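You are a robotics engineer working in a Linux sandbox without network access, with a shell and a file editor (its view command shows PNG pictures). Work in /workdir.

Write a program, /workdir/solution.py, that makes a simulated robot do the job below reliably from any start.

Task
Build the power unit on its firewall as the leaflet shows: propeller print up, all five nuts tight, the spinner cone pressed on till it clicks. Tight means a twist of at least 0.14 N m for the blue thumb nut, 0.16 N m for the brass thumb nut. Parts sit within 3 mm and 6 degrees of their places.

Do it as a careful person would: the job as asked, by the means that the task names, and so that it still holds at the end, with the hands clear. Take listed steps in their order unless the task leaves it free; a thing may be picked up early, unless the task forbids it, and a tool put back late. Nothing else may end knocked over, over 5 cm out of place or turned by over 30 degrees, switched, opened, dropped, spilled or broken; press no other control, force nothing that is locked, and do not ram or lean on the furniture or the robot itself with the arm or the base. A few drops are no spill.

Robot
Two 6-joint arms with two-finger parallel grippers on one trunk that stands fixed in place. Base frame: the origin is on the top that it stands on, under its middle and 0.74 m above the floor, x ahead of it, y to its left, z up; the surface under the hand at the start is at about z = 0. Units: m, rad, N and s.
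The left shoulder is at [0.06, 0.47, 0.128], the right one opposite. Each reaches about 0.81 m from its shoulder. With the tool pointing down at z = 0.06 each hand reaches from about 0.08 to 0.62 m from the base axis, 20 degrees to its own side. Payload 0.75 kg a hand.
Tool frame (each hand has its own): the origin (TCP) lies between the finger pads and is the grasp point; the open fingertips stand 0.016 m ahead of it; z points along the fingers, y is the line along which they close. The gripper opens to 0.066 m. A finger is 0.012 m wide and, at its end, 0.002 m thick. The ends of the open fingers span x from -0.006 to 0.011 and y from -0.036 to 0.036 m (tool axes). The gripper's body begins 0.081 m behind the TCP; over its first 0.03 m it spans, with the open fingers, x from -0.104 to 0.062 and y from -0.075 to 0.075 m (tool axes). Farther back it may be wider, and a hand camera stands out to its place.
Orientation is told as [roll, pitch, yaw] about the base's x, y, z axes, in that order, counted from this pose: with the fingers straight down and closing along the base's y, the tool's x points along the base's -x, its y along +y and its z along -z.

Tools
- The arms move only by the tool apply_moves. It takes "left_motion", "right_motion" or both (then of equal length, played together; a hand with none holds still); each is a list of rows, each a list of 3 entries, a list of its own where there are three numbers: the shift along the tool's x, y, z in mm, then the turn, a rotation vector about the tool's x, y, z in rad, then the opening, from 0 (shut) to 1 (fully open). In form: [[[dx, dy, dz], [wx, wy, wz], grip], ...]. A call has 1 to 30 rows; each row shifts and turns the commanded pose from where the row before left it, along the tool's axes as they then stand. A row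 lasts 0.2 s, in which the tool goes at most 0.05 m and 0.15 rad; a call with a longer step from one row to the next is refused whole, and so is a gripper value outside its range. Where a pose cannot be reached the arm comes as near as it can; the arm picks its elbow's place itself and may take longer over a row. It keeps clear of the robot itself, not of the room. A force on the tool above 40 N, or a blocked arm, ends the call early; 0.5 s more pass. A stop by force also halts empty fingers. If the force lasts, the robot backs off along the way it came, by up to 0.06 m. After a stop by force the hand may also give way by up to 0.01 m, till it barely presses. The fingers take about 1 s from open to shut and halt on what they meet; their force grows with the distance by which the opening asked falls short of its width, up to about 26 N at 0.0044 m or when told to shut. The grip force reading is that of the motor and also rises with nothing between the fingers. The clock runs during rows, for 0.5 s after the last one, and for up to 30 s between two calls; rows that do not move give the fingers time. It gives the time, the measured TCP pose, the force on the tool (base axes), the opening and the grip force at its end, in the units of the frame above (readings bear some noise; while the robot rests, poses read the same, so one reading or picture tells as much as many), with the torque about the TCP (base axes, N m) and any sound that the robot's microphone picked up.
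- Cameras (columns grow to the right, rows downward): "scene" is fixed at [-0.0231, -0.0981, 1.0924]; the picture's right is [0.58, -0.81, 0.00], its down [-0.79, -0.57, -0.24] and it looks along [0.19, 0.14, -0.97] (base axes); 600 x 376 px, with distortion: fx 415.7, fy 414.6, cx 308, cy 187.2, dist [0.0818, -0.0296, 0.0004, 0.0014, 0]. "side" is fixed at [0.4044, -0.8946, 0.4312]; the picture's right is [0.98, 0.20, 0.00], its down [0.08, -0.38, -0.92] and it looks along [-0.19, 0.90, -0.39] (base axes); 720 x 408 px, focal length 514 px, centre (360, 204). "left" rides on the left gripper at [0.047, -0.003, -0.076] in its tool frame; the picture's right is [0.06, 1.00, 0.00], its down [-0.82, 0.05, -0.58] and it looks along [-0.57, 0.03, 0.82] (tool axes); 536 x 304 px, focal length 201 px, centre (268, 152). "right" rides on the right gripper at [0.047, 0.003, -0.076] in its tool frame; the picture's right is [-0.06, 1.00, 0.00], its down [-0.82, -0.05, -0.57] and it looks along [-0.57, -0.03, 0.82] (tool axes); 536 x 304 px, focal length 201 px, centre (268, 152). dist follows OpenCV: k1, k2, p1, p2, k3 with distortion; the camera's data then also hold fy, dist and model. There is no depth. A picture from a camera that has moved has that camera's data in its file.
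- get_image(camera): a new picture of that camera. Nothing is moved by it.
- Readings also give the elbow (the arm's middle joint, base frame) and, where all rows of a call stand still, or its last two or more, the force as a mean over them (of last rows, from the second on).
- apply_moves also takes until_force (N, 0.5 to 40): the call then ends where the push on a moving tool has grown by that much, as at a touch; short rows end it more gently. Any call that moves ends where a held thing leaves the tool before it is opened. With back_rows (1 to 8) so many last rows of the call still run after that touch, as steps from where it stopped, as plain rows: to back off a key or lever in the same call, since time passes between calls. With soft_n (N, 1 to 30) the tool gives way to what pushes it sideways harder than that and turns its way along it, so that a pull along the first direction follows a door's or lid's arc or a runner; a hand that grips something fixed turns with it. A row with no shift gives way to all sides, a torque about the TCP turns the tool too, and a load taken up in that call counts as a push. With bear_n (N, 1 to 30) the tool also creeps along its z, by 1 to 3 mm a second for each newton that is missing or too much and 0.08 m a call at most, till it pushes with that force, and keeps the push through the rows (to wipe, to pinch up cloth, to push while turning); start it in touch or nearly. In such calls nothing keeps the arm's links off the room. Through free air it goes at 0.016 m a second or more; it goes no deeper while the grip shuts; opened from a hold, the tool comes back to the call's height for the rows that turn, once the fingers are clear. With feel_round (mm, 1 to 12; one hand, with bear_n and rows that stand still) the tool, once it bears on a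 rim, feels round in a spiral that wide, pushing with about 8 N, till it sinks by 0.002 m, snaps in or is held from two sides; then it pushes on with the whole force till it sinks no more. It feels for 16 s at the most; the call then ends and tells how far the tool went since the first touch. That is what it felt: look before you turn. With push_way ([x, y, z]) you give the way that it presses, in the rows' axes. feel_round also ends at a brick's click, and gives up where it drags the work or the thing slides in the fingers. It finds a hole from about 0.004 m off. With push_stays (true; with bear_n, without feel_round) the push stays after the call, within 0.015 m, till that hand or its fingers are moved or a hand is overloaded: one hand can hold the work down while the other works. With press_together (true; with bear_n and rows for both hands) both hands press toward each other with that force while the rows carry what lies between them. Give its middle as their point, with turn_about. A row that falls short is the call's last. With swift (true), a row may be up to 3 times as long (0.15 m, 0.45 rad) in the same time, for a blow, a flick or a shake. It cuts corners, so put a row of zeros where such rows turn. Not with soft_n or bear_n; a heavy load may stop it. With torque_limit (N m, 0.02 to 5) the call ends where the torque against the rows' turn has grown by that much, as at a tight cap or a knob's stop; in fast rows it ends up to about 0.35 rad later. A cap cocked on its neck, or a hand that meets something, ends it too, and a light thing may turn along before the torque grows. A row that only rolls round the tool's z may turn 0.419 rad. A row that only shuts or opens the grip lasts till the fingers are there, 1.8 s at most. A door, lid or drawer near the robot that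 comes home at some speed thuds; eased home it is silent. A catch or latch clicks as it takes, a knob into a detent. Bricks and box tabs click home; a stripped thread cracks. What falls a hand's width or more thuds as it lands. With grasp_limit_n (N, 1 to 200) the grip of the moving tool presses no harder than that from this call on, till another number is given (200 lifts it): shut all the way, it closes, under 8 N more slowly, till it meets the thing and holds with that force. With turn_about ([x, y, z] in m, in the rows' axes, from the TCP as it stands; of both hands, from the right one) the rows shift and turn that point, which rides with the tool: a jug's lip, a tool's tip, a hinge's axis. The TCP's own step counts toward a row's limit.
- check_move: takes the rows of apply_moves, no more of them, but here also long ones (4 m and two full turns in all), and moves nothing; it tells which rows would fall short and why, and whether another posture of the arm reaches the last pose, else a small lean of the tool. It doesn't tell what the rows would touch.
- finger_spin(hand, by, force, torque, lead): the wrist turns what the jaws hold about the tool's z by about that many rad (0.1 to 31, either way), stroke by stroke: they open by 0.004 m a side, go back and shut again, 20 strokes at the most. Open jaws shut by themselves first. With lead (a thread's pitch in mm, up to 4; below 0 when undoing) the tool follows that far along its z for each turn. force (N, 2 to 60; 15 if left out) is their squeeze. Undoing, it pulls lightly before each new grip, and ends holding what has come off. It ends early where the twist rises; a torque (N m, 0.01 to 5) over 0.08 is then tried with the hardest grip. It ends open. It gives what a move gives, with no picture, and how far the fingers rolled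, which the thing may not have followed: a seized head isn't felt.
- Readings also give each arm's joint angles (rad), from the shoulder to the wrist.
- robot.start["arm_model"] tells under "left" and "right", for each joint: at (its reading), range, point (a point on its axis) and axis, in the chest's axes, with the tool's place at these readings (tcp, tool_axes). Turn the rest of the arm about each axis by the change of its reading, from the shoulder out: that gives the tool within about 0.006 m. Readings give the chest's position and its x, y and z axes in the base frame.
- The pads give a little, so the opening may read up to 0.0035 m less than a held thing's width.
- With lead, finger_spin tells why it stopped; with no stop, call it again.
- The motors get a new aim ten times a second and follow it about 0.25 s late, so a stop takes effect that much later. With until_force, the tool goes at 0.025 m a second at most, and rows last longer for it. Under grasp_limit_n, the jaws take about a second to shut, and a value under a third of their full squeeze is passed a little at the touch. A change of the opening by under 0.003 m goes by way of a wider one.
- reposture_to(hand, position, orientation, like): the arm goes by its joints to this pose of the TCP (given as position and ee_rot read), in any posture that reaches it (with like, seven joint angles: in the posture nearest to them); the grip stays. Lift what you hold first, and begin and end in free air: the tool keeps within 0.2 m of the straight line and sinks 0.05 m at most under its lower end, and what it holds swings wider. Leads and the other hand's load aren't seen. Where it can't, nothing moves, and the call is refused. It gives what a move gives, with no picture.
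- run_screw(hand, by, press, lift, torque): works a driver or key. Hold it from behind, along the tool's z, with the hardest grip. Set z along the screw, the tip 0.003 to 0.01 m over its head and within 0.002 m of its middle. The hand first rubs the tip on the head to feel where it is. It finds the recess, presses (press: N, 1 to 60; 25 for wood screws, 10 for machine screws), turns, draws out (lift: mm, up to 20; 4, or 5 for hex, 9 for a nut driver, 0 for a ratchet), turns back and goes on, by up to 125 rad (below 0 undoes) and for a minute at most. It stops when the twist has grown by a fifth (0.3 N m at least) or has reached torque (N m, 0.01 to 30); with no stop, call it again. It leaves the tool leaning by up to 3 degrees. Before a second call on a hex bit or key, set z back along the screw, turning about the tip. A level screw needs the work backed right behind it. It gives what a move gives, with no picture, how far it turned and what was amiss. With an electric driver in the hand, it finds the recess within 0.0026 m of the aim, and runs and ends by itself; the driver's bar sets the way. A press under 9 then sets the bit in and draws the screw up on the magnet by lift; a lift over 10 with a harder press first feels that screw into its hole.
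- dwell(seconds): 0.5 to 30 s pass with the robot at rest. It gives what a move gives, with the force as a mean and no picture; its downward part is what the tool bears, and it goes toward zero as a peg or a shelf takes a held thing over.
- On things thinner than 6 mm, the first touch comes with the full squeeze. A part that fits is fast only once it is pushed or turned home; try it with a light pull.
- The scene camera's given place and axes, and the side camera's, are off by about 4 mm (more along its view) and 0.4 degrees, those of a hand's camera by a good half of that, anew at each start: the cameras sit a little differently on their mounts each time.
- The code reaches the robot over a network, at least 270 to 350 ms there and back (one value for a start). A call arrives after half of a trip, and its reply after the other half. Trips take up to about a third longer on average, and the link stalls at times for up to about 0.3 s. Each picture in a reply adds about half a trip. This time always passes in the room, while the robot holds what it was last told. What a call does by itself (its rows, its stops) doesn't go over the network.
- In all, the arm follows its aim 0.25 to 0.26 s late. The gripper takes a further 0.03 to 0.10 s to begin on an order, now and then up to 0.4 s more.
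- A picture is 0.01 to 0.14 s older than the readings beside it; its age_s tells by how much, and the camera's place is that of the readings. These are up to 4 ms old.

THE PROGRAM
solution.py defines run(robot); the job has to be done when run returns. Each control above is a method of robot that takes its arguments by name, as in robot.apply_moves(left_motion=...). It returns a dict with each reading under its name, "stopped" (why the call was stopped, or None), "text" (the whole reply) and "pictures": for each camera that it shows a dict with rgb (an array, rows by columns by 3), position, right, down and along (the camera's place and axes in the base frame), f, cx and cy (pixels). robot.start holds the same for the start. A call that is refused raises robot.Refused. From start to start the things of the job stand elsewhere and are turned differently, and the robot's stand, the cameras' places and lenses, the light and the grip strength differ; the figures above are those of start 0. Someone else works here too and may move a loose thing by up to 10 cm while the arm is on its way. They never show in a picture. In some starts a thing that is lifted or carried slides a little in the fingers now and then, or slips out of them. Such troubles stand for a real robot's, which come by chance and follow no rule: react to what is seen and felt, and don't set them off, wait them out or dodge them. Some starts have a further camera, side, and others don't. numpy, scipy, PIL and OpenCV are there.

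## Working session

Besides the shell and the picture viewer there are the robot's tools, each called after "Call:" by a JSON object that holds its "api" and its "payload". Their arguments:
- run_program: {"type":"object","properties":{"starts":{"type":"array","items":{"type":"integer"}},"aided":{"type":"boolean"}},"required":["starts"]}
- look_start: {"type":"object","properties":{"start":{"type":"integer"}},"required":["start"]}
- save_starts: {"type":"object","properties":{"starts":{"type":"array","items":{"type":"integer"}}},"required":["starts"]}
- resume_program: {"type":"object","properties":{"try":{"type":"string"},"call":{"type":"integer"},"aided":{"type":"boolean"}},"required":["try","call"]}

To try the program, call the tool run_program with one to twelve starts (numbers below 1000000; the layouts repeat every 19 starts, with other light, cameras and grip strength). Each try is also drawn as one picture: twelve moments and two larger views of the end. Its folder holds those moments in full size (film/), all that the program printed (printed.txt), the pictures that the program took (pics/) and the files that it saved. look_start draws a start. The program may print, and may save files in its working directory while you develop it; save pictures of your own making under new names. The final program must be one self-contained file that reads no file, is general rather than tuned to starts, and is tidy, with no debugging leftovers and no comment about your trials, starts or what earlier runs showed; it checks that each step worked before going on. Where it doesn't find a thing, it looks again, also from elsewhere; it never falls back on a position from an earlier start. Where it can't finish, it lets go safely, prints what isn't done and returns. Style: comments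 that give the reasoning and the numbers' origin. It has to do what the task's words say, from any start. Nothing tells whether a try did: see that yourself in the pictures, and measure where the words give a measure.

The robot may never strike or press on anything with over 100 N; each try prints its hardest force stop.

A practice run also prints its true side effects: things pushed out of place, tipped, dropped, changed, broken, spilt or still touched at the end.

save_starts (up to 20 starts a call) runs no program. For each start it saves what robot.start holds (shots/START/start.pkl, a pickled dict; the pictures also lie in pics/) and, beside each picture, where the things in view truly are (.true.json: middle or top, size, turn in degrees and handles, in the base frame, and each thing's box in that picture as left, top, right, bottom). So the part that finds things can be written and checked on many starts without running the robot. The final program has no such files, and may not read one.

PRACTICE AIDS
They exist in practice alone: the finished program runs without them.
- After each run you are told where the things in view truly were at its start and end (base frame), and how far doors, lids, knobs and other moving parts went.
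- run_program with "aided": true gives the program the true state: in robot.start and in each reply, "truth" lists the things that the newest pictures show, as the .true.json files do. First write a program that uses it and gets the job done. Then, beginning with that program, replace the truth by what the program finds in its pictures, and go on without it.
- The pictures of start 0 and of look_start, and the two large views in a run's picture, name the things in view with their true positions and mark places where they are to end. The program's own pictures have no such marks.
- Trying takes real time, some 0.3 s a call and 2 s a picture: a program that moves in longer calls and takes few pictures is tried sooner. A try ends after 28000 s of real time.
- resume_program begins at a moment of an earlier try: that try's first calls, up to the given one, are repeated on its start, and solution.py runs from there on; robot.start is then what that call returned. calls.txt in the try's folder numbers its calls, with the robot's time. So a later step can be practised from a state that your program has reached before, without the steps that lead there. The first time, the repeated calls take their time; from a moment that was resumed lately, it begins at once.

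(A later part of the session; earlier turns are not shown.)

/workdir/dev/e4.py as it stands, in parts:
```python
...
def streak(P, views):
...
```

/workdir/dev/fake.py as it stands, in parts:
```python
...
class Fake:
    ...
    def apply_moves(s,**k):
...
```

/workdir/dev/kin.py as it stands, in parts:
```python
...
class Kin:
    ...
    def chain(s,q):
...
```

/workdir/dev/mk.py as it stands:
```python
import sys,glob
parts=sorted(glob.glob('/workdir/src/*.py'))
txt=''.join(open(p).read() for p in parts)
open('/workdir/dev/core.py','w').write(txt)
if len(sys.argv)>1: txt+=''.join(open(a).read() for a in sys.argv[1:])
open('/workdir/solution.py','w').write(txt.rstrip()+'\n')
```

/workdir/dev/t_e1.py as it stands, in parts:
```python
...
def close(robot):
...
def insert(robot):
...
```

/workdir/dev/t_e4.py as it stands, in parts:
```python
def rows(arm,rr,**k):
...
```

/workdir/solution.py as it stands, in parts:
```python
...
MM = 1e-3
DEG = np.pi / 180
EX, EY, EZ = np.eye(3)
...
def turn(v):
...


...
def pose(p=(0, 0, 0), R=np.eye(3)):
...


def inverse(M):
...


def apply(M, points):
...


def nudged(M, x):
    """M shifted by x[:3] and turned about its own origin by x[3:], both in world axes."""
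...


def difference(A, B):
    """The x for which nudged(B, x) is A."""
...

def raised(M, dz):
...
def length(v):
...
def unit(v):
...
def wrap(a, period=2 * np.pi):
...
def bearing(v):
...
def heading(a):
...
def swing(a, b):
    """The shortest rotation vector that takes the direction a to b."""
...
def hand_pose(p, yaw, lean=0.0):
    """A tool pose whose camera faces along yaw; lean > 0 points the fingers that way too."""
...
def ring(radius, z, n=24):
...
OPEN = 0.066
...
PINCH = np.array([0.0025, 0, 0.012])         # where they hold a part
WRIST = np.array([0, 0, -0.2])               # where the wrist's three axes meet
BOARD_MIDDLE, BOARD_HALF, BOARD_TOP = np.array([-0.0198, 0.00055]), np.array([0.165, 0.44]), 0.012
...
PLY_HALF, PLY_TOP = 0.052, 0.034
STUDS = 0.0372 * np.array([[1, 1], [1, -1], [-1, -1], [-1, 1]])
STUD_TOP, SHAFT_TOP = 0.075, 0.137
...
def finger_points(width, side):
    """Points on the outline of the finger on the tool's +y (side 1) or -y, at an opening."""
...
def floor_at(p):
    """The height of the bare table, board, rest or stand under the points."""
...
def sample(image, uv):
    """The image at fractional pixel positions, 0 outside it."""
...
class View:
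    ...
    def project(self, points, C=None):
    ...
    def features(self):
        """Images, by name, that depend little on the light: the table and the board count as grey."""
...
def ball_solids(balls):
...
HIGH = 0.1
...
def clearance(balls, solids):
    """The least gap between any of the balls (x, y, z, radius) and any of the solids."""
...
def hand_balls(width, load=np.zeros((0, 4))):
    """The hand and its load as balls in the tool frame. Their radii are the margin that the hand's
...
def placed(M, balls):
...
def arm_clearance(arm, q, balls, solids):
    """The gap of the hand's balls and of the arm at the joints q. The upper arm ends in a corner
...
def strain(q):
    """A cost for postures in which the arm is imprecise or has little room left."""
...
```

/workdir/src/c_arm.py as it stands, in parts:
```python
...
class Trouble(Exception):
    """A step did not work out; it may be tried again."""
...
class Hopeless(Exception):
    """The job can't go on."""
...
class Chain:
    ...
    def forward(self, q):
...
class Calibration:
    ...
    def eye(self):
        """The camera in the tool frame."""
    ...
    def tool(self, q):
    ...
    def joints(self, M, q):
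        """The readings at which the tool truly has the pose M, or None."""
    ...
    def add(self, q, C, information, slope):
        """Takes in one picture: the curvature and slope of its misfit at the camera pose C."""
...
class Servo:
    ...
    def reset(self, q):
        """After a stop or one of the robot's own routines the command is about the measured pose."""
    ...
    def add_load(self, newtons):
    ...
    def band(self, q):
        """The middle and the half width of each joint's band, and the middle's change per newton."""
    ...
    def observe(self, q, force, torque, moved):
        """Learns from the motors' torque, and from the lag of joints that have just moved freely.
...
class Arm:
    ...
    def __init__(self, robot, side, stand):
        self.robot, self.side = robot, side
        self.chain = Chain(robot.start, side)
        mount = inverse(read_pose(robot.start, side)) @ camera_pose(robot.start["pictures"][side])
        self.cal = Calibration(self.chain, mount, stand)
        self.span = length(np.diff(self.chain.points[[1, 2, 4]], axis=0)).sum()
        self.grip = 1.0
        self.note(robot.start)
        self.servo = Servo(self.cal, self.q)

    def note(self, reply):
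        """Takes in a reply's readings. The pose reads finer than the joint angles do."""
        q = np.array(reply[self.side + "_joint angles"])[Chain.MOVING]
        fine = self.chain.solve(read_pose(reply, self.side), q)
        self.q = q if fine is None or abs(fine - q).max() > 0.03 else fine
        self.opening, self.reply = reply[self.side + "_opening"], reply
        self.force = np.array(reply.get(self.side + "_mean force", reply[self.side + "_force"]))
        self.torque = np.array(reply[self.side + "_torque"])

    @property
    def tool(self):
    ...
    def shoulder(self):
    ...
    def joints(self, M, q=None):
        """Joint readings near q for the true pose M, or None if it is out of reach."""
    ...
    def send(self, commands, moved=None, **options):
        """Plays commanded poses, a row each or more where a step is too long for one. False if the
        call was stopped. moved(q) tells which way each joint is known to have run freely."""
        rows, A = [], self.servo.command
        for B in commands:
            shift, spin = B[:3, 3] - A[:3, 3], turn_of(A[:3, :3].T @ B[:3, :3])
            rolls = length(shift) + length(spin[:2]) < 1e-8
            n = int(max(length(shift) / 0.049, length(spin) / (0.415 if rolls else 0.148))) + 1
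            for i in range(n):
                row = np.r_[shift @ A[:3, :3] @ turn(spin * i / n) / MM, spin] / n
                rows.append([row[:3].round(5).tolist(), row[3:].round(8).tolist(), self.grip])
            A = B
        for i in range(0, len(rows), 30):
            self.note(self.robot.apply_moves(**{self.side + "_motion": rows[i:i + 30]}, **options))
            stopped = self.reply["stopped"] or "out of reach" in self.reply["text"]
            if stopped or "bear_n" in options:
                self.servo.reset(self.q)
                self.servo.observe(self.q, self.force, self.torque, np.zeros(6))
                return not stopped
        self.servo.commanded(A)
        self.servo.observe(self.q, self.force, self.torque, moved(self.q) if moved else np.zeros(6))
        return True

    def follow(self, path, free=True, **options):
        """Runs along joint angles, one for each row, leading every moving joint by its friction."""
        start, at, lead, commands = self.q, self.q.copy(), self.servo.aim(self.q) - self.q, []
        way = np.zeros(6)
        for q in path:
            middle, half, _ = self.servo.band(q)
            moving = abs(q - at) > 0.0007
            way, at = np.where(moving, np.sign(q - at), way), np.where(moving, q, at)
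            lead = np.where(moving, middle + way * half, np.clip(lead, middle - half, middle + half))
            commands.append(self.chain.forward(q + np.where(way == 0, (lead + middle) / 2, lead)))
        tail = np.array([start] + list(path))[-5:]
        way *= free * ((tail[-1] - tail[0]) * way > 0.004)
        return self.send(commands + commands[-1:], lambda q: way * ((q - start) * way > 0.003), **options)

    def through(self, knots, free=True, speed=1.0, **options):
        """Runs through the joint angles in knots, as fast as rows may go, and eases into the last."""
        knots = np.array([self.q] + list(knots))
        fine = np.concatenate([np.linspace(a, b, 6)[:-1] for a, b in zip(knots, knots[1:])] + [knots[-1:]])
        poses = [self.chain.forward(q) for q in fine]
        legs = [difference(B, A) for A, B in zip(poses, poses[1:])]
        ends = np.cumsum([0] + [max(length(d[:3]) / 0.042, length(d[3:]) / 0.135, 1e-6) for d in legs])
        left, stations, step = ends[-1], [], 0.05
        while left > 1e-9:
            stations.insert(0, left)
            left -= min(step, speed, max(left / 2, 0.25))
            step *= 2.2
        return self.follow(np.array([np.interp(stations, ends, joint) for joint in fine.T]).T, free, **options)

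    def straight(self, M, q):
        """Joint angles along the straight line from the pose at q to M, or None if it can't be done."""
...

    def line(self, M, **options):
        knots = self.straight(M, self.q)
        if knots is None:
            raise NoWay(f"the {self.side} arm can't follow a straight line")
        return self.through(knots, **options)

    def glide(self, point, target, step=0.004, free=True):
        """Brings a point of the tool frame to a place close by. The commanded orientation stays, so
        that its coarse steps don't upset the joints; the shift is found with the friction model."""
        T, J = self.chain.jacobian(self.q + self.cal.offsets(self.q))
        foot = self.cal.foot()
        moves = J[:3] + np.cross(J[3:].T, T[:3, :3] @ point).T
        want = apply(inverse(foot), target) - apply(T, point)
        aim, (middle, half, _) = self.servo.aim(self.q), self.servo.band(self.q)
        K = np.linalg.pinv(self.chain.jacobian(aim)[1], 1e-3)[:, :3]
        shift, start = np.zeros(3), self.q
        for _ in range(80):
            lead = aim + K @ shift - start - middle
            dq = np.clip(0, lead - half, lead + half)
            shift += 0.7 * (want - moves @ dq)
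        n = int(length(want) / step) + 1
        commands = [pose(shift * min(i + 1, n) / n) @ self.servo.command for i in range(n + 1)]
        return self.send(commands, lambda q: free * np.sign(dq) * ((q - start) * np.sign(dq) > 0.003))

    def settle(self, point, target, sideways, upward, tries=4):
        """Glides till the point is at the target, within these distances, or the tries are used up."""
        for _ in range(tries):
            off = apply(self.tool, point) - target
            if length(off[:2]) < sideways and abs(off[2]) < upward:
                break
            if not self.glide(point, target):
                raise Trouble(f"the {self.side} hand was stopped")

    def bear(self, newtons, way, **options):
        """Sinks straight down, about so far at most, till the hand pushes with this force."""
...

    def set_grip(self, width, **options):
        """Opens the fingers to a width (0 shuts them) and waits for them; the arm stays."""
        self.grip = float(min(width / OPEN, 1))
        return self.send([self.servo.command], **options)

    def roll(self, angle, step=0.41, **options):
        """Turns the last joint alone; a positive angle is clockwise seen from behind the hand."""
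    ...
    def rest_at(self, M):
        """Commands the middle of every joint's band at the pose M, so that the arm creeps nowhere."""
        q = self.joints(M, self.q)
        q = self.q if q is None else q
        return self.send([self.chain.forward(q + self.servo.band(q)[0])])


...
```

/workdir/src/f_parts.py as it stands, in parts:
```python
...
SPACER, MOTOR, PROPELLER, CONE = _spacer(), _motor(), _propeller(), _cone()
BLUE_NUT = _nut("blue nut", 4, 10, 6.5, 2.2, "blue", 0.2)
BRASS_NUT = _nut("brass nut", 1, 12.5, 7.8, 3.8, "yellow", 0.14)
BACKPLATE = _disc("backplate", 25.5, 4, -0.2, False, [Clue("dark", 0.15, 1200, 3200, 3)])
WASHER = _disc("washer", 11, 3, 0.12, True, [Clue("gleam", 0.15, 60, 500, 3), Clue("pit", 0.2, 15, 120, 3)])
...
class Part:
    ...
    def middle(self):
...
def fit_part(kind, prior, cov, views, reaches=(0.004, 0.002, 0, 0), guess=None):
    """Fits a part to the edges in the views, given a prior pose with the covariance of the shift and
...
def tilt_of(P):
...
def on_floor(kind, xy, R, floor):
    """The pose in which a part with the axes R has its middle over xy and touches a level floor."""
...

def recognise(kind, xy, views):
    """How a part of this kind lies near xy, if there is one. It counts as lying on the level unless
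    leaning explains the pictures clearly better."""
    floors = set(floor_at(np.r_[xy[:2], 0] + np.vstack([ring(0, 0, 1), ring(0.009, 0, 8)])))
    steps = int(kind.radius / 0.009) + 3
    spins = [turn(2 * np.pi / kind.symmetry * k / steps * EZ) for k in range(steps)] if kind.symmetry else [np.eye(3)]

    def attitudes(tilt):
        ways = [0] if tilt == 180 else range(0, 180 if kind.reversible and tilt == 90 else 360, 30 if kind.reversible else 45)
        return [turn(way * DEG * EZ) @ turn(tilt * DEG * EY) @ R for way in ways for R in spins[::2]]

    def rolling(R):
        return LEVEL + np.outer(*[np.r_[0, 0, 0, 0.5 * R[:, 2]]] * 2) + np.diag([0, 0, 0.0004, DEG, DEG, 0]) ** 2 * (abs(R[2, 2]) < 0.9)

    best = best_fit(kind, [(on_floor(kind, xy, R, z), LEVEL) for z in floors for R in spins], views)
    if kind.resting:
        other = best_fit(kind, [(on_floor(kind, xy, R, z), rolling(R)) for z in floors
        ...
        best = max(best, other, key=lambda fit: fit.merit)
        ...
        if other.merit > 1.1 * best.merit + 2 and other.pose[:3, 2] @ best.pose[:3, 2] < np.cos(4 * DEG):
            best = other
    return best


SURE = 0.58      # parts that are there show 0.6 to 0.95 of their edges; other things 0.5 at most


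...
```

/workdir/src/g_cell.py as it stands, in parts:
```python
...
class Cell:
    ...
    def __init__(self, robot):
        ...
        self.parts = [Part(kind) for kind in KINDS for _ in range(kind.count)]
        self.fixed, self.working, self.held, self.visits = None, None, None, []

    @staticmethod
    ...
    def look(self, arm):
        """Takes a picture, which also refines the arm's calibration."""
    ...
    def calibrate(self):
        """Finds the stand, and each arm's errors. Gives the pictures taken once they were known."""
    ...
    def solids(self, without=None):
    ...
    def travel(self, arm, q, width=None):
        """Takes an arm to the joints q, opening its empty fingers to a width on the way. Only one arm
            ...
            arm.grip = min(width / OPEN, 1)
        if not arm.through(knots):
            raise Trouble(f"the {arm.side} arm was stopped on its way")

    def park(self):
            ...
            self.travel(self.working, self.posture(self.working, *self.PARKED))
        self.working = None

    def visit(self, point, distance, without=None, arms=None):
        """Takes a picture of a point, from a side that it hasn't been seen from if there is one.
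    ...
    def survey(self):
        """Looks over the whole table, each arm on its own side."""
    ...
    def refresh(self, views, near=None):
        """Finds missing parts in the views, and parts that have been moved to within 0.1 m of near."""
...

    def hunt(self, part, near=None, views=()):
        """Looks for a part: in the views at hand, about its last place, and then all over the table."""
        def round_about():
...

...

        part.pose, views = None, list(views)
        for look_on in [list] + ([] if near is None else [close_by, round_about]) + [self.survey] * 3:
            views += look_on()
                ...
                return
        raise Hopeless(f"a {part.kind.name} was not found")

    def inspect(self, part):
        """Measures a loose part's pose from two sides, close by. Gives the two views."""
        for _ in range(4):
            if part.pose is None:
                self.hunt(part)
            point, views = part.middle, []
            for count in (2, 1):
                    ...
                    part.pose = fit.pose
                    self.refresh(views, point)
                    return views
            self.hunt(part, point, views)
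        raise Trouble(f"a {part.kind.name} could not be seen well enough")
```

```bash
cd /workdir && cat > dev/sub.py <<'EOF'
def sub(f,a,b,n=1):
    f='/workdir/src/'+f if '/' not in f else f
    s=open(f).read(); assert s.count(a)>=1,(f,a); assert n==0 or s.count(a)==n,(f,a,s.count(a)); open(f,'w').write(s.replace(a,b))
EOF
python3 - <<'EOF'
import sys; sys.path.insert(0,'dev')
from sub import sub
# arm
sub('c_arm.py','''        """Plays commanded poses, a row each or more where a step is too long for one. False if the
        call was stopped. moved(q) tells which way each joint is known to have run freely."""''',
'''        """Plays commanded poses, a row each or more where a step is too long for one. moved(q) tells
        which way each joint is known to have run freely. A stop is trouble, unless one of the
        robot's options may have asked for it: then the result is False."""''')
sub('c_arm.py','''            self.note(self.robot.apply_moves(**{self.side + "_motion": rows[i:i + 30]}, **options))
            stopped = self.reply["stopped"] or "out of reach" in self.reply["text"]
            if stopped or "bear_n" in options:
                self.servo.reset(self.q)
                self.servo.observe(self.q, self.force, self.torque, np.zeros(6))
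                return not stopped
''','''            try:
                self.note(self.robot.apply_moves(**{self.side + "_motion": rows[i:i + 30]}, **options))
                stopped = self.reply["stopped"] or "out of reach" in self.reply["text"] and "out of reach"
            except self.robot.Refused as refusal:
                stopped = str(refusal)
            if stopped or "bear_n" in options:
                self.servo.reset(self.q)
                self.servo.observe(self.q, self.force, self.torque, np.zeros(6))
                if not options:
                    raise Trouble(f"{self.side} arm: {stopped}")
                return not stopped
''')
sub('c_arm.py','''        self.grip = 1.0
''','''        self.grip, self.heard = 1.0, ""
''')
sub('c_arm.py','''        self.torque = np.array(reply[self.side + "_torque"])
''','''        self.torque = np.array(reply[self.side + "_torque"])
        self.heard += str(reply.get("heard", ""))
''')
sub('c_arm.py','def follow(self, path, free=True, **options):','def follow(self, path):')
sub('c_arm.py','''        way *= free * ((tail[-1] - tail[0]) * way > 0.004)
        return self.send(commands + commands[-1:], lambda q: way * ((q - start) * way > 0.003), **options)''',
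'''        way *= (tail[-1] - tail[0]) * way > 0.004
        self.send(commands + commands[-1:], lambda q: way * ((q - start) * way > 0.003))''')
sub('c_arm.py','def through(self, knots, free=True, speed=1.0, **options):','def through(self, knots, speed=1.0):')
sub('c_arm.py','return self.follow(np.array([np.interp(stations, ends, joint) for joint in fine.T]).T, free, **options)',
 'self.follow(np.array([np.interp(stations or [0], ends, joint) for joint in fine.T]).T)')
sub('c_arm.py','def line(self, M, **options):','def line(self, M, speed=1.0):')
sub('c_arm.py','return self.through(knots, **options)','self.through(knots, speed)')
sub('c_arm.py','        return self.send(commands, lambda q: free','        self.send(commands, lambda q: free')
sub('c_arm.py','''            if not self.glide(point, target):
                raise Trouble(f"the {self.side} hand was stopped")
''','''            self.glide(point, target)
''')
sub('c_arm.py','''    def set_grip(self, width, **options):''','''    def set_grip(self, width):''')
sub('c_arm.py','''        return self.send([self.servo.command], **options)''','''        self.send([self.servo.command])''')
sub('c_arm.py','''        return self.send([self.chain.forward(q + self.servo.band(q)[0])])''','''        self.send([self.chain.forward(q + self.servo.band(q)[0])])''')
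# parts
sub('f_parts.py','''def recognise(kind, xy, views):''','''def streak(P, view):
    """How much brighter than its sides and ends the glint along a lying spacer is (log of the light)."""
    side = unit(np.cross(P[:3, 2], P[:3, 3] - view.C[:3, 3]))
    line = apply(P, np.outer(np.r_[-6, 3:23:3, 31] * MM, EZ))
    light = sample(view.features["light"], view.project(line + np.arange(-9, 10)[:, None, None] * MM * side))
    along, beyond = light[:, 1:-1], light[5:-5, [0, -1]].max(1)
    return np.minimum(np.median(along[5:-5] - np.maximum(along[:-10], along[10:]), axis=1), along[5:-5].mean(1) - beyond).max()


def recognise(kind, xy, views):''')
sub('f_parts.py','''            best = other
    return best
''','''            best = other
    if kind is SPACER and abs(best.pose[2, 2]) < 0.5 and views:
        # Its sides mirror the table and hardly show, which the glint makes up for.
        best = best._replace(shares=best.shares + np.clip(np.mean([streak(best.pose, view) for view in views]), 0, 0.3))
    return best
''')
# cell
sub('g_cell.py','''        self.fixed, self.working, self.held, self.visits = None, None, None, []
''','''        self.fixed, self.visits = None, []
        self.working = None      # the arm that isn't parked
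        self.perch = None        # the joints, in free air, from which its hand has gone down
        self.held = None         # the part in its fingers, and the part's pose in the tool frame
''')
sub('g_cell.py','''        if not arm.through(knots):
            raise Trouble(f"the {arm.side} arm was stopped on its way")
''','''        self.perch = None
        arm.through(knots)
        self.perch = q

    def withdraw(self):
        """Takes the working hand straight up to the height from which it came down."""
        arm = self.working
        rise = 0 if self.perch is None else arm.cal.tool(self.perch)[2, 3] - arm.tool[2, 3]
        if rise > 0.003:
            arm.through(arm.straight(raised(arm.tool, rise), arm.q) or [self.perch], speed=0.5)
''')
sub('g_cell.py','''        self.working = None

    def visit''','''        self.working, self.perch = None, None

    def visit''')
sub('g_cell.py','''    def hunt(self, part, near=None, views=()):
        """Looks for a part: in the views at hand, about its last place, and then all over the table."""''',
'''    def hunt(self, part, near=None, views=(), surveys=3):
        """Looks for a part: in the views at hand, about its last place, and then all over the table.
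        Tells whether it was found."""''')
sub('g_cell.py','[self.survey] * 3:','[self.survey] * surveys:')
sub('g_cell.py','''                return
        raise Hopeless(f"a {part.kind.name} was not found")
''','''                return True
        return False
''')
sub('g_cell.py','''        """Measures a loose part's pose from two sides, close by. Gives the two views."""
        for _ in range(4):
            if part.pose is None:
                self.hunt(part)
''','''        """Measures a loose part's pose from two sides, close by."""
        for _ in range(4):
            if part.pose is None and not self.hunt(part):
                raise Hopeless(f"a {part.kind.name} was not found")
''')
sub('g_cell.py','''                    self.refresh(views, point)
                    return views
            self.hunt(part, point, views)
''','''                    self.refresh(views, point)
                    return
            self.hunt(part, point, views, surveys=0)
''')
EOF
cat > src/h_plan.py <<'EOF'
# ------------------------------------------------------------------------------------------------
# Planning a carry: which arm takes a part, from which side and at what lean, and where it goes.
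# The hand always comes down and goes up straight, with its fingers closing along a level line.
# ------------------------------------------------------------------------------------------------
# A tool pose in which the fingers take or leave a part, and the joints high above it.
Stance = namedtuple("Stance", "cost M high")
# hold: the tool in the part's frame; goal: the part's pose where it is left.
Carry = namedtuple("Carry", "cost arm hold pick put goal")
YAWS = np.arange(24) * 15 * DEG
LEANS = np.arange(-45, 61, 3.75) * DEG       # beyond these the hand's body would lie on the table
NUT_GRIP = np.array([0, 0, PINCH[2]])        # a nut that is to be turned sits on the last joint's axis


def spread(kind, leaving=False):
    """The opening with which the fingers come to a part, or leave it."""
    return min(kind.width + (0.012 if leaving else 0.018), OPEN)


def fingertips(kind, M):
    """How high the fingers' lowest points are above the floor when they hold a part."""
    tips = apply(M, np.vstack([finger_points(kind.width, side) for side in (1, -1)]))
    return (tips[:, 2] - floor_at(tips)).min()


def pinching(kind, P, yaw, lean):
    """The tool's pose that pinches a part, a little higher up if the fingertips would meet the floor."""
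    M = hand_pose(apply(P, kind.pinch * EZ), yaw, lean) @ pose(-PINCH)
    return raised(M, np.clip(min(0.002, kind.height / 4) - fingertips(kind, M), 0, 0.004))


def pin_top(kind):
    return STUD_TOP if kind in (SPACER, MOTOR, BLUE_NUT) else SHAFT_TOP


class Planner:
    """Plans for one part among all the others. With slack, the fingers may come so much too near to
    loose parts, and push them aside a little."""

    def __init__(self, cell, part, slack=0.0):
        self.arms, self.part, self.kind = cell.arms, part, part.kind
        self.solids = np.vstack([cell.fixed] + [ball_solids(other.balls - [0, 0, 0, 0 if other.fitted else slack])
                                                for other in cell.parts if other is not part])
        self.standing = self.solids[2:]      # all but the table and the board
        self.balls = [hand_balls(spread(part.kind, leaving)) for leaving in (False, True)]
        # A reversible part may stand on either end.
        self.ends = [part.pose] + [part.pose @ pose(self.kind.height * EZ, turn(np.pi * EX))] * self.kind.reversible

    def stance(self, arm, M, P, leaving, top=0.0):
        """None if the arm can't do M and the way up from it, till hand and part P are clear of top."""
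        if not 0.17 < length(apply(M, WRIST) - arm.shoulder) < arm.span:
            return None
        balls = placed(M, self.balls[leaving])
        if clearance(balls, self.solids) < -0.001:
            return None
        lowest = min((balls[:, 2] - balls[:, 3]).min(), apply(P, self.kind.points)[:, 2].min())
        rise = max(HIGH - lowest, top + 0.016 - P[2, 3], 0.02)
        q = arm.joints(M)
        high = None if q is None else arm.joints(raised(M, rise), q)
        if high is None:
            return None
        gap = min(clearance(balls + [0, 0, dz, 0], self.solids) for dz in (0.008, 0.03))
        gap = min(gap, arm_clearance(arm, q, self.balls[leaving][-1:], self.solids),
                  arm_clearance(arm, high, self.balls[leaving], self.solids))
        if gap < -0.0005:
            return None
        return Stance(0.5 * (strain(q) + strain(high)) + 250 * max(0.006 - gap, 0), M, high)

    def direct(self, goal, most_lean):
        """The best carry that takes an upright part to its goal on a pin, or None."""
        kind, P, best = self.kind, min(self.ends, key=tilt_of), None
        if tilt_of(P) > 3 * DEG:
            return None
        # The propeller's blades and the cone's slots leave two sides to hold them by.
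        yaws = [0, np.pi] if kind.symmetry == 2 else YAWS
        for lean in np.array([0, 6, -6, 12, -12, 18, -18, 24, -24, 30, -30, 36]) * DEG:
            leaning = 4 * abs(lean)
            if abs(lean) > most_lean or best and best.cost < leaning + 0.2:
                break
            for arm in self.arms:
                puts = [(yaw, self.stance(arm, pinching(kind, goal, bearing(goal[:3, 0]) + yaw, lean), goal, True, pin_top(kind)))
                        for yaw in yaws]
                puts = [(yaw, put) for yaw, put in puts if put]
                for yaw in yaws if puts else ():
                    pick = self.stance(arm, pinching(kind, P, bearing(P[:3, 0]) + yaw, lean), P, False)
                    for other, put in puts if pick else ():
                        cost = leaning + pick.cost + 1.5 * put.cost
                        if abs(wrap((other - yaw) * kind.symmetry)) < 1e-6 and (not best or cost < best.cost):
                            best = Carry(cost, arm, inverse(P) @ pick.M, pick, put, goal @ pose(R=turn((other - yaw) * EZ)))
        return best

    def over_nut(self):
        """The arm and the stance for turning a nut on its thread: upright if at all possible."""
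        P = self.part.pose
        for lean in np.array([0, 2, 4, 7]) * DEG:
            options = [(arm, self.stance(arm, hand_pose(apply(P, self.kind.pinch * EZ), yaw, lean) @ pose(-NUT_GRIP), P, True))
                       for arm in self.arms for yaw in YAWS]
            if any(stance for _, stance in options):
                return min((option for option in options if option[1]), key=lambda option: option[1].cost)
        raise Hopeless(f"no hand can stand over a {self.kind.name}")

    def spots(self, arm, taker):
        """Level places with room round them, the handiest for both arms first."""
        radius, places = min(self.kind.radius, 0.06), []
        for xy in np.mgrid[-0.3:0.13:0.025, -0.45:0.46:0.025].reshape(2, -1).T:
            floors = floor_at(np.r_[xy, 0] + ring(radius + 0.012, 0, 8))
            far = np.array([length(xy - hand.shoulder[:2]) for hand in (arm, taker)])
            if np.ptp(floors) == 0 and floors[0] <= BOARD_TOP and far.max() < 0.66:
                gap = clearance(np.array([[*xy, floors[0] + z, radius] for z in (0.01, 0.07)]), self.standing)
                if gap > 0.012:
                    awkward = (np.maximum(far - [0.5, 0.48], 0) + np.maximum(0.27 - far, 0)).sum()
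                    places.append((15 * awkward + 40 * max(0.045 - gap, 0) + length(xy - self.part.middle[:2]), *xy, floors[0]))
        return [np.array(place[1:]) for place in sorted(places)[:30:3]]

    def picks(self, arm):
        """For each tilt that the part would have under an upright hand: the best way to take it."""
        best = {}
        for P in self.ends:
            axis = P[:3, 2]
            for yaw in YAWS + bearing(axis if tilt_of(P) % np.pi > 0.02 else P[:3, 0]):
                askew = abs(axis @ heading(yaw + np.pi / 2))
                along_blades = self.kind is not PROPELLER or abs(P[:3, 0] @ heading(yaw)) > 0.98
                for lean in LEANS[::2] if askew < 0.17 and along_blades else ():
                    pick = self.stance(arm, pinching(self.kind, P, yaw, lean), P, False)
                    key = round(wrap(lean + np.arctan2(axis @ heading(yaw), axis[2])) / (7.5 * DEG))
                    if pick and (cost := pick.cost + 1.5 * abs(lean) + 8 * askew) < best.get(key, [np.inf])[0]:
                        best[key] = cost, arm, pick, inverse(P) @ pick.M
        return list(best.values())

    def aside(self, goal, picks=None):
        """The best carry that stands the part upright on a free spot, from where the arm that is best
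        placed for the goal can take it. If it can't be turned that far, it is left lying there."""
        kind, options = self.kind, []
        taker = min(self.arms, key=lambda arm: length(goal[:3, 3] - arm.shoulder))
        # It falls upright while its pinched point is over its foot; half of that angle is used.
        tolerance = 0.55 * np.arctan2(length(kind.points[kind.points[:, 2] < 0.001, :2]).max(), max(kind.pinch, kind.radius / 2))
        for cost, arm, pick, hold in picks or sum(map(self.picks, self.arms), []):
            for lean in LEANS:
                tilt = tilt_of(hand_pose(np.zeros(3), 0, lean) @ inverse(hold))
                rest = min([0, *kind.resting], key=lambda rest: abs(tilt - rest * DEG))
                off = abs(tilt - rest * DEG)
                if off < (8 * DEG if rest else tolerance):
                    options.append((cost + 1.5 * abs(lean) + 2 * off / tolerance + rest / 12 + 0.5 * (arm is not taker),
                                    arm, pick, hold, lean))
        spots = {arm: self.spots(arm, taker) or self.spots(arm, arm) for arm in self.arms}
        best, refused = None, set()
        for cost, arm, pick, hold, lean in sorted(options, key=lambda option: option[0])[:200]:
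            if best and best.cost < cost + 0.6:
                break
            before = best
            for rank, spot in enumerate(() if (arm, lean) in refused else spots[arm]):
                for yaw in YAWS[::2]:
                    P = on_floor(kind, spot, hand_pose(spot, yaw, lean)[:3, :3] @ hold[:3, :3].T, spot[2])
                    # Fingers that reach below a thin part's foot meet the floor first.
                    P = raised(P, max(0.0008 - fingertips(kind, P @ hold), 0))
                    put = self.stance(arm, P @ hold, P, True)
                    if (put and (not best or cost + put.cost + 0.1 * rank < best.cost)
                            and clearance(placed(P, kind.balls), self.standing) > 0.008):
                        best = Carry(cost + put.cost + 0.1 * rank, arm, hold, pick, put, P)
                if best is not before and rank >= 1:
                    break
            if best is None and abs(lean) > 30 * DEG:
                refused.add((arm, lean))
        return best


EOF
cat > src/i_job.py <<'EOF'
# ------------------------------------------------------------------------------------------------
# The job.
# ------------------------------------------------------------------------------------------------
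# The leaflet's steps. foot: the height down to which a part slides. For a nut also the height at
# which it is tight, and its thread's pitch.
Step = namedtuple("Step", "kind foot tight pitch", defaults=(None, None))
LEAFLET = [Step(SPACER, PLY_TOP), Step(MOTOR, 0.059), Step(BLUE_NUT, 0.068, 0.063, 0.0008),
           Step(BACKPLATE, 0.103), Step(PROPELLER, 0.107), Step(WASHER, 0.118),
           Step(BRASS_NUT, 0.129, 0.121, 0.00125), Step(CONE, 0.107)]


def doubt(kind, P, tool, shift, slide, pivot):
    """The covariance of a held part's pose: it is centred between the pads, known within shift along
    them, and may have slid down and pivoted about the line along which they close."""
    across = tool[:3, 1]
    lever = apply(P, kind.middle[:3, 3]) - apply(tool, PINCH)
    along_pads = np.eye(3) - np.outer(across, across)
    ways = [np.r_[slide * along_pads[2], 0, 0, 0], pivot * np.r_[np.cross(across, lever), across],
            np.r_[0, 0, 0, (DEG + pivot) * P[:3, 2]]]
    cov = np.diag([0.2 * MM] * 3 + [0.3 * DEG] * 3) ** 2 + sum(np.outer(way, way) for way in ways)
    cov[:3, :3] += shift ** 2 * along_pads
    return cov


class Job:
    def __init__(self, robot):
        self.cell = Cell(robot)
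        self.done = []

    # ---- Taking and leaving a part ----

    def check_hold(self, kind):
        # The pads give, so the opening reads about 1.5 mm less than the part's width.
        if abs(self.cell.working.opening + 0.0015 - kind.width) > 0.0035:
            raise Trouble(f"the fingers don't hold the {kind.name}")

    def take(self, part, carry):
        cell, arm, kind = self.cell, carry.arm, part.kind
        part.pose = carry.pick.M @ inverse(carry.hold)
        cell.travel(arm, carry.pick.high, spread(kind))
        arm.line(raised(carry.pick.M, min(0.03, arm.tool[2, 3] - carry.pick.M[2, 3])))
        fit = fit_part(kind, part.pose, np.diag([0.001, 0.001, 0.0003, DEG, DEG, DEG]) ** 2, [cell.look(arm)], (0.002, 0, 0))
        if fit.shares.max(initial=1 - len(fit.shares)) < 0.2:
            raise Trouble(f"the {kind.name} has been moved")
        target = apply(carry.pick.M, PINCH)
        arm.glide(PINCH, target + 0.006 * EZ, step=0.008)
        arm.settle(PINCH, target, 0.001, 0.0012)
        if fingertips(kind, carry.pick.M) < 0.0015:
            arm.bear(1, 0.002)       # a thin part that lies flat is taken with the fingertips on the floor
        arm.set_grip(0)
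        self.check_hold(kind)
        # The pads centre the part and set its axis along them.
        H = inverse(arm.tool) @ part.pose @ pose(kind.pinch * EZ)
        H = nudged(H, np.r_[0, -H[1, 3], 0, swing(H[:3, 2], unit(H[:3, 2] * [1, 0, 1]))])
        cell.held = part, H @ pose(-kind.pinch * EZ)
        arm.servo.add_load(kind.weight)
        cell.withdraw()
        self.check_hold(kind)

    def let_go(self):
        """Opens the fingers where they are, and goes up."""
        cell, arm = self.cell, self.cell.working
        part, H = cell.held
        part.pose, cell.held = arm.tool @ H, None
        arm.servo.add_load(-part.kind.weight)
        arm.rest_at(arm.tool)
        arm.set_grip(spread(part.kind, leaving=True))
        cell.withdraw()

    def gauge(self):
        """Measures how the part sits in the fingers. Gives its pose in the tool frame as the arm's
        readings have it, which takes in what error is left in them here."""
        cell, arm = self.cell, self.cell.working
        part, H = cell.held
        self.check_hold(part.kind)
        view = cell.look(arm)
        P = view.tool @ H
        fit = fit_part(part.kind, P, doubt(part.kind, P, view.tool, 0.0004, 0.001, 0.5 * DEG), [view], (0.002, 0, 0))
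        slid = fit_part(part.kind, P, doubt(part.kind, P, view.tool, 0.001, 0.005, 8 * DEG), [view], (0.008, 0.004, 0.002, 0, 0))
        if slid.merit > 1.15 * fit.merit + 2:
            fit = slid
        if fit.shares.max(initial=0) > 0.3:
            P = fit.pose
        cell.held = part, inverse(view.tool) @ P
        return inverse(arm.tool) @ P

    def put_down(self, carry):
        """Sets the held part on the free spot that the carry ends at."""
        cell, arm = self.cell, carry.arm
        cell.travel(arm, carry.put.high)
        part, H = cell.held[0], self.gauge()
        lowest = apply(carry.put.M @ H, part.kind.points)[:, 2].min()
        M = raised(carry.put.M, max(apply(carry.goal, part.kind.points)[:, 2].min() - lowest, -0.001))
        arm.line(raised(M, 0.015))
        arm.glide(PINCH, apply(M, PINCH) + 0.003 * EZ)
        arm.bear(2, 0.008)
        self.let_go()
        part.pose = raised(part.pose, floor_at(part.middle) - apply(part.pose, part.kind.points)[:, 2].min())

    # ---- Putting a part on its pin ----

    def thread(self, carry):
        """Lowers the held part over its pin till it bears on its seat. If it stands on the pin's end
        instead, it is measured anew, and then aimed a little to one side after another."""
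        cell, arm, goal = self.cell, carry.arm, carry.goal
        kind = cell.held[0].kind
        top = pin_top(kind)
        cell.travel(arm, carry.put.high)
        for aside in np.vstack([np.zeros((2, 3)), ring(0.0012, 0, 4)]):
            H = self.gauge()
            foot, xy = H[:3, 3], (goal[:3, 3] + aside)[:2]
            if tilt_of(arm.tool @ H) > 15 * DEG:
                raise Trouble(f"the {kind.name} has turned in the fingers")
            arm.line(pose([*xy, top + 0.011], goal[:3, :3]) @ inverse(H))
            # Going on downward keeps each joint on the same side of its friction.
            for above in (0.007, 0.004, 0.003, 0.003, 0.003):
                at = apply(arm.tool, foot)
                if length(at[:2] - xy) < 0.0004 and at[2] < top + 0.0055:
                    break
                arm.glide(foot, np.r_[xy, np.clip(at[2] - 0.001, top + 0.002, top + above)])
            arm.glide(foot, np.r_[xy, top - 0.006], free=False)
            if self.press_home(kind, foot, goal):
                return
            self.check_hold(kind)
            cell.withdraw()
        raise Trouble(f"the {kind.name} does not go on")

    def press_home(self, kind, foot, goal):
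        """Tells whether the part, which has just been led on to its pin, has gone all the way down."""
        def left():
            return apply(arm.tool, foot)[2] - goal[2, 3]

        arm, entered = self.cell.working, pin_top(kind) - 0.003 - goal[2, 3]
        if left() > entered:
            arm.bear(3, 0.006)
            if left() > entered:
                return False
        arm.heard = ""
        if left() > 0.012:
            arm.glide(foot, goal[:3, 3] + 0.005 * EZ, free=False)
        if kind is CONE:
            for newtons in (6, 12, 20, 30):
                if "snap" not in arm.heard and "click" not in arm.heard:
                    arm.bear(newtons, left() + 0.003)
            return "snap" in arm.heard or "click" in arm.heard
        for newtons in (2, 6):
            arm.bear(newtons, left() + 0.003)
            # Fingertips that reach below a thin part's foot may meet what it goes on first.
            if left() < 0.002 + max(0.0045 - kind.pinch, 0):
                self.check_hold(kind)
                return True
        return False

    def on_pin(self, part):
        """Looks at a part that should be on its pin. Gives the pose that it has there, or None."""
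        cov = np.diag([0.0006, 0.0006, 0.003, DEG, DEG, 3 * DEG]) ** 2
        views = [self.cell.look(self.cell.working)]
        for more in (2, 0):
            fit = fit_part(part.kind.on_pin, part.pose, cov, views, (0.004, 0.002, 0, 0))
            if fit.shares.max(initial=0) > 0.4 and length(difference(fit.pose, part.pose)[:2]) < 0.002:
                return fit.pose
            views += [view for _ in range(more) for view in self.cell.visit(part.middle, 0.2, part)]
        return None

    def plan(self, part, goal, moves):
        """The next carry for a part, and whether it ends on the pin. A steep lean is precise enough
        for a pin only as a last resort, so at first the part is rather handed on to the other arm."""
        for slack in (0, 0.003, 0.007):
            planner = Planner(self.cell, part, slack)
            if carry := planner.direct(goal, (26 if moves < 2 else 40) * DEG):
                return carry, True
            if carry := planner.aside(goal):
                return carry, False
            if carry := planner.direct(goal, 40 * DEG):
                return carry, True
        raise Trouble(f"no hand can take the {part.kind.name} where it lies")

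    def fit(self, part, goal):
        """Brings a part to its goal: by way of free spots if it has to be set upright or handed on."""
        cell, moves, mishaps = self.cell, 0, 0
        while mishaps < 6 and moves < 8:
            try:
                cell.inspect(part)
                carry, final = self.plan(part, goal, moves)
                self.take(part, carry)
                if not final:
                    self.put_down(carry)
                    moves += 1
                    continue
                self.thread(carry)
                self.let_go()
                # It was felt going home. If it doesn't show there, it must not show nearby either.
                part.pose = carry.goal
                seen = self.on_pin(part)
                if seen is not None or not cell.hunt(part, goal[:3, 3], surveys=0):
                    part.pose, part.fitted = carry.goal if seen is None else seen, True
                    return
                mishaps += 1
            except Trouble as trouble:
                print(f"{trouble}; trying again")
                mishaps += 1
                if self.recover(goal):
                    return
        raise Hopeless(f"the {part.kind.name} could not be put on")

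    def recover(self, goal):
        """Gets the working hand back up into free air, empty. Tells whether the part that it held has
        slid on to its goal by itself."""
        cell, arm = self.cell, self.cell.working
        if not cell.held:
            if arm and arm.grip < 0.05:
                arm.set_grip(arm.opening + 0.012 if arm.opening > 0.005 else 0.02)
            if arm:
                cell.withdraw()
            return False
        part, H = cell.held
        part.pose = arm.tool @ H
        if arm.opening > 0.005:
            cell.withdraw()
            carry = Planner(cell, part).aside(goal, [(0, arm, None, inverse(H))])
            if not carry:
                raise Hopeless(f"there is no place to put the {part.kind.name} down")
            self.put_down(carry)
            return False
        cell.held, fell_from = None, part.middle
        arm.servo.add_load(-part.kind.weight)
        cell.withdraw()
        if cell.hunt(part, fell_from, surveys=0) or length((fell_from - goal[:3, 3])[:2]) > 0.02:
            return False
        part.pose = goal
        part.pose = self.on_pin(part)
        part.fitted = part.pose is not None
        return part.fitted

    # ---- Tightening a nut ----

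    def tighten(self):
        """Turns on in small steps while the twist rises. The wrist's friction adds up to 0.06 N m to
        its reading, and the fingers slip at about 0.3 N m, well before a thread strips."""
        arm, most = self.cell.working, 0.0
        for _ in range(8):
            arm.roll(0.06, step=0.03)
            most = max(most, arm.twist)
            if most >= 0.27:
                break
        return most >= 0.225

    def spin_down(self, nut, step):
        """Turns a nut, stroke by stroke, till it is tight."""
        def regrip(roll):
            arm.rest_at(raised(unrolled, nut.pose[2, 3] - start) @ pose(R=turn(arm.rolled * EZ)))
            arm.set_grip(nut.kind.width + 0.005)
            arm.roll(roll - arm.rolled, torque_limit=0.2)
            arm.set_grip(0)
            self.check_hold(nut.kind)

        cell, start = self.cell, nut.pose[2, 3]
        arm, stance = Planner(cell, nut).over_nut()
        cell.travel(arm, stance.high, spread(nut.kind, leaving=True))
        arm.line(raised(stance.M, 0.015))
        cell.look(arm)
        target = apply(stance.M, NUT_GRIP)
        arm.glide(NUT_GRIP, target + 0.005 * EZ)
        arm.settle(NUT_GRIP, target, 0.0008, 0.0015)
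        unrolled = stance.M @ pose(R=turn(-arm.rolled * EZ))
        # The last joint turns about 3 rad either way.
        regrip(-2.8)
        for _ in range(int((step.foot - step.tight) / step.pitch * 2 * np.pi / 5.6) + 7):
            before = arm.rolled
            free = arm.roll(2.8 - before, torque_limit=0.12)
            nut.pose[2, 3] = max(nut.pose[2, 3] - (arm.rolled - before) / (2 * np.pi) * step.pitch, step.tight)
            regrip(-2.8 if free else -0.9)
            if not free and self.tighten():
                arm.roll(-0.03)      # unwinds the wrist's spring
                cell.held = nut, inverse(arm.tool) @ nut.pose
                self.let_go()
                return
        raise Trouble(f"a {nut.kind.name} does not get tight")

    def screw(self, nut, step):
        for _ in range(3):
            xy = STUDS[length(STUDS - nut.pose[:2, 3]).argmin()] if nut.kind is BLUE_NUT else np.zeros(2)
            nut.pose = pose([*xy, np.clip(nut.pose[2, 3], step.tight, step.foot)])
            try:
                self.spin_down(nut, step)
                seen = self.on_pin(nut)
                nut.pose = nut.pose if seen is None else seen
                if seen is None or seen[2, 3] < step.tight + 0.0025:
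                    return
                print(f"a {nut.kind.name} is stiff but not down; trying again")
            except Trouble as trouble:
                print(f"{trouble}; trying again")
                self.recover(nut.pose)
        raise Hopeless(f"a {nut.kind.name} could not be tightened")

    # ---- The whole ----

    def do(self, step):
        def leftness(point):
            return np.subtract(*(length((point - arm.shoulder)[:2]) for arm in reversed(cell.arms)))

        cell, kind = self.cell, step.kind
        parts = [part for part in cell.parts if part.kind is kind]
        # The leaflet shows the blades across the stand, and the cone's slots go over the blades.
        yaw = {PROPELLER: np.pi / 2, CONE: bearing(self.part(PROPELLER).pose[:3, 0]) if kind is CONE else 0}.get(kind, 0)
        goals = [pose([*xy, step.foot], turn(yaw * EZ)) for xy in (STUDS if kind.count == 4 else [(0, 0)])]
        # The part that lies farthest to the left goes on the stud that is farthest to the left.
        for goal in sorted(goals, key=lambda goal: -leftness(goal[:3, 3])):
            self.fit(max((part for part in parts if not part.fitted),
                         key=lambda part: -1 if part.pose is None else leftness(part.middle)), goal)
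        for nut in sorted(parts, key=lambda nut: leftness(nut.middle)) if step.pitch else ():
            self.screw(nut, step)
        self.done.append(step)

    def part(self, kind):
        return next(part for part in self.cell.parts if part.kind is kind)

    def build(self):
        cell = self.cell
        views = cell.calibrate()
        for _ in range(2):
            views += cell.survey()
            cell.refresh(views)
            if all(part.pose is not None for part in cell.parts):
                break
        for step in LEAFLET:
            self.do(step)

    def leave(self):
        """Lets go of whatever is still held, low over what lies below it, and takes the hands away."""
        cell, arm = self.cell, self.cell.working
        if cell.held:
            for _ in range(2):
                arm.bear(3, 0.075)
            self.let_go()
        cell.park()


def run(robot):
    job = Job(robot)
    for task in (job.build, job.leave):
        try:
            task()
        except (Trouble, Hopeless) as trouble:
            print(f"Stopped: {trouble}.")
    left = [step.kind.name for step in LEAFLET if step not in job.done]
    print("Not done: " + ", ".join(left) + "." if left else "The power unit is built.")
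EOF
python3 dev/mk.py && python3 -c "import solution" && python3 -m pyflakes solution.py 2>&1 | head
```

```text
python3.13: No module named pyflakes
```

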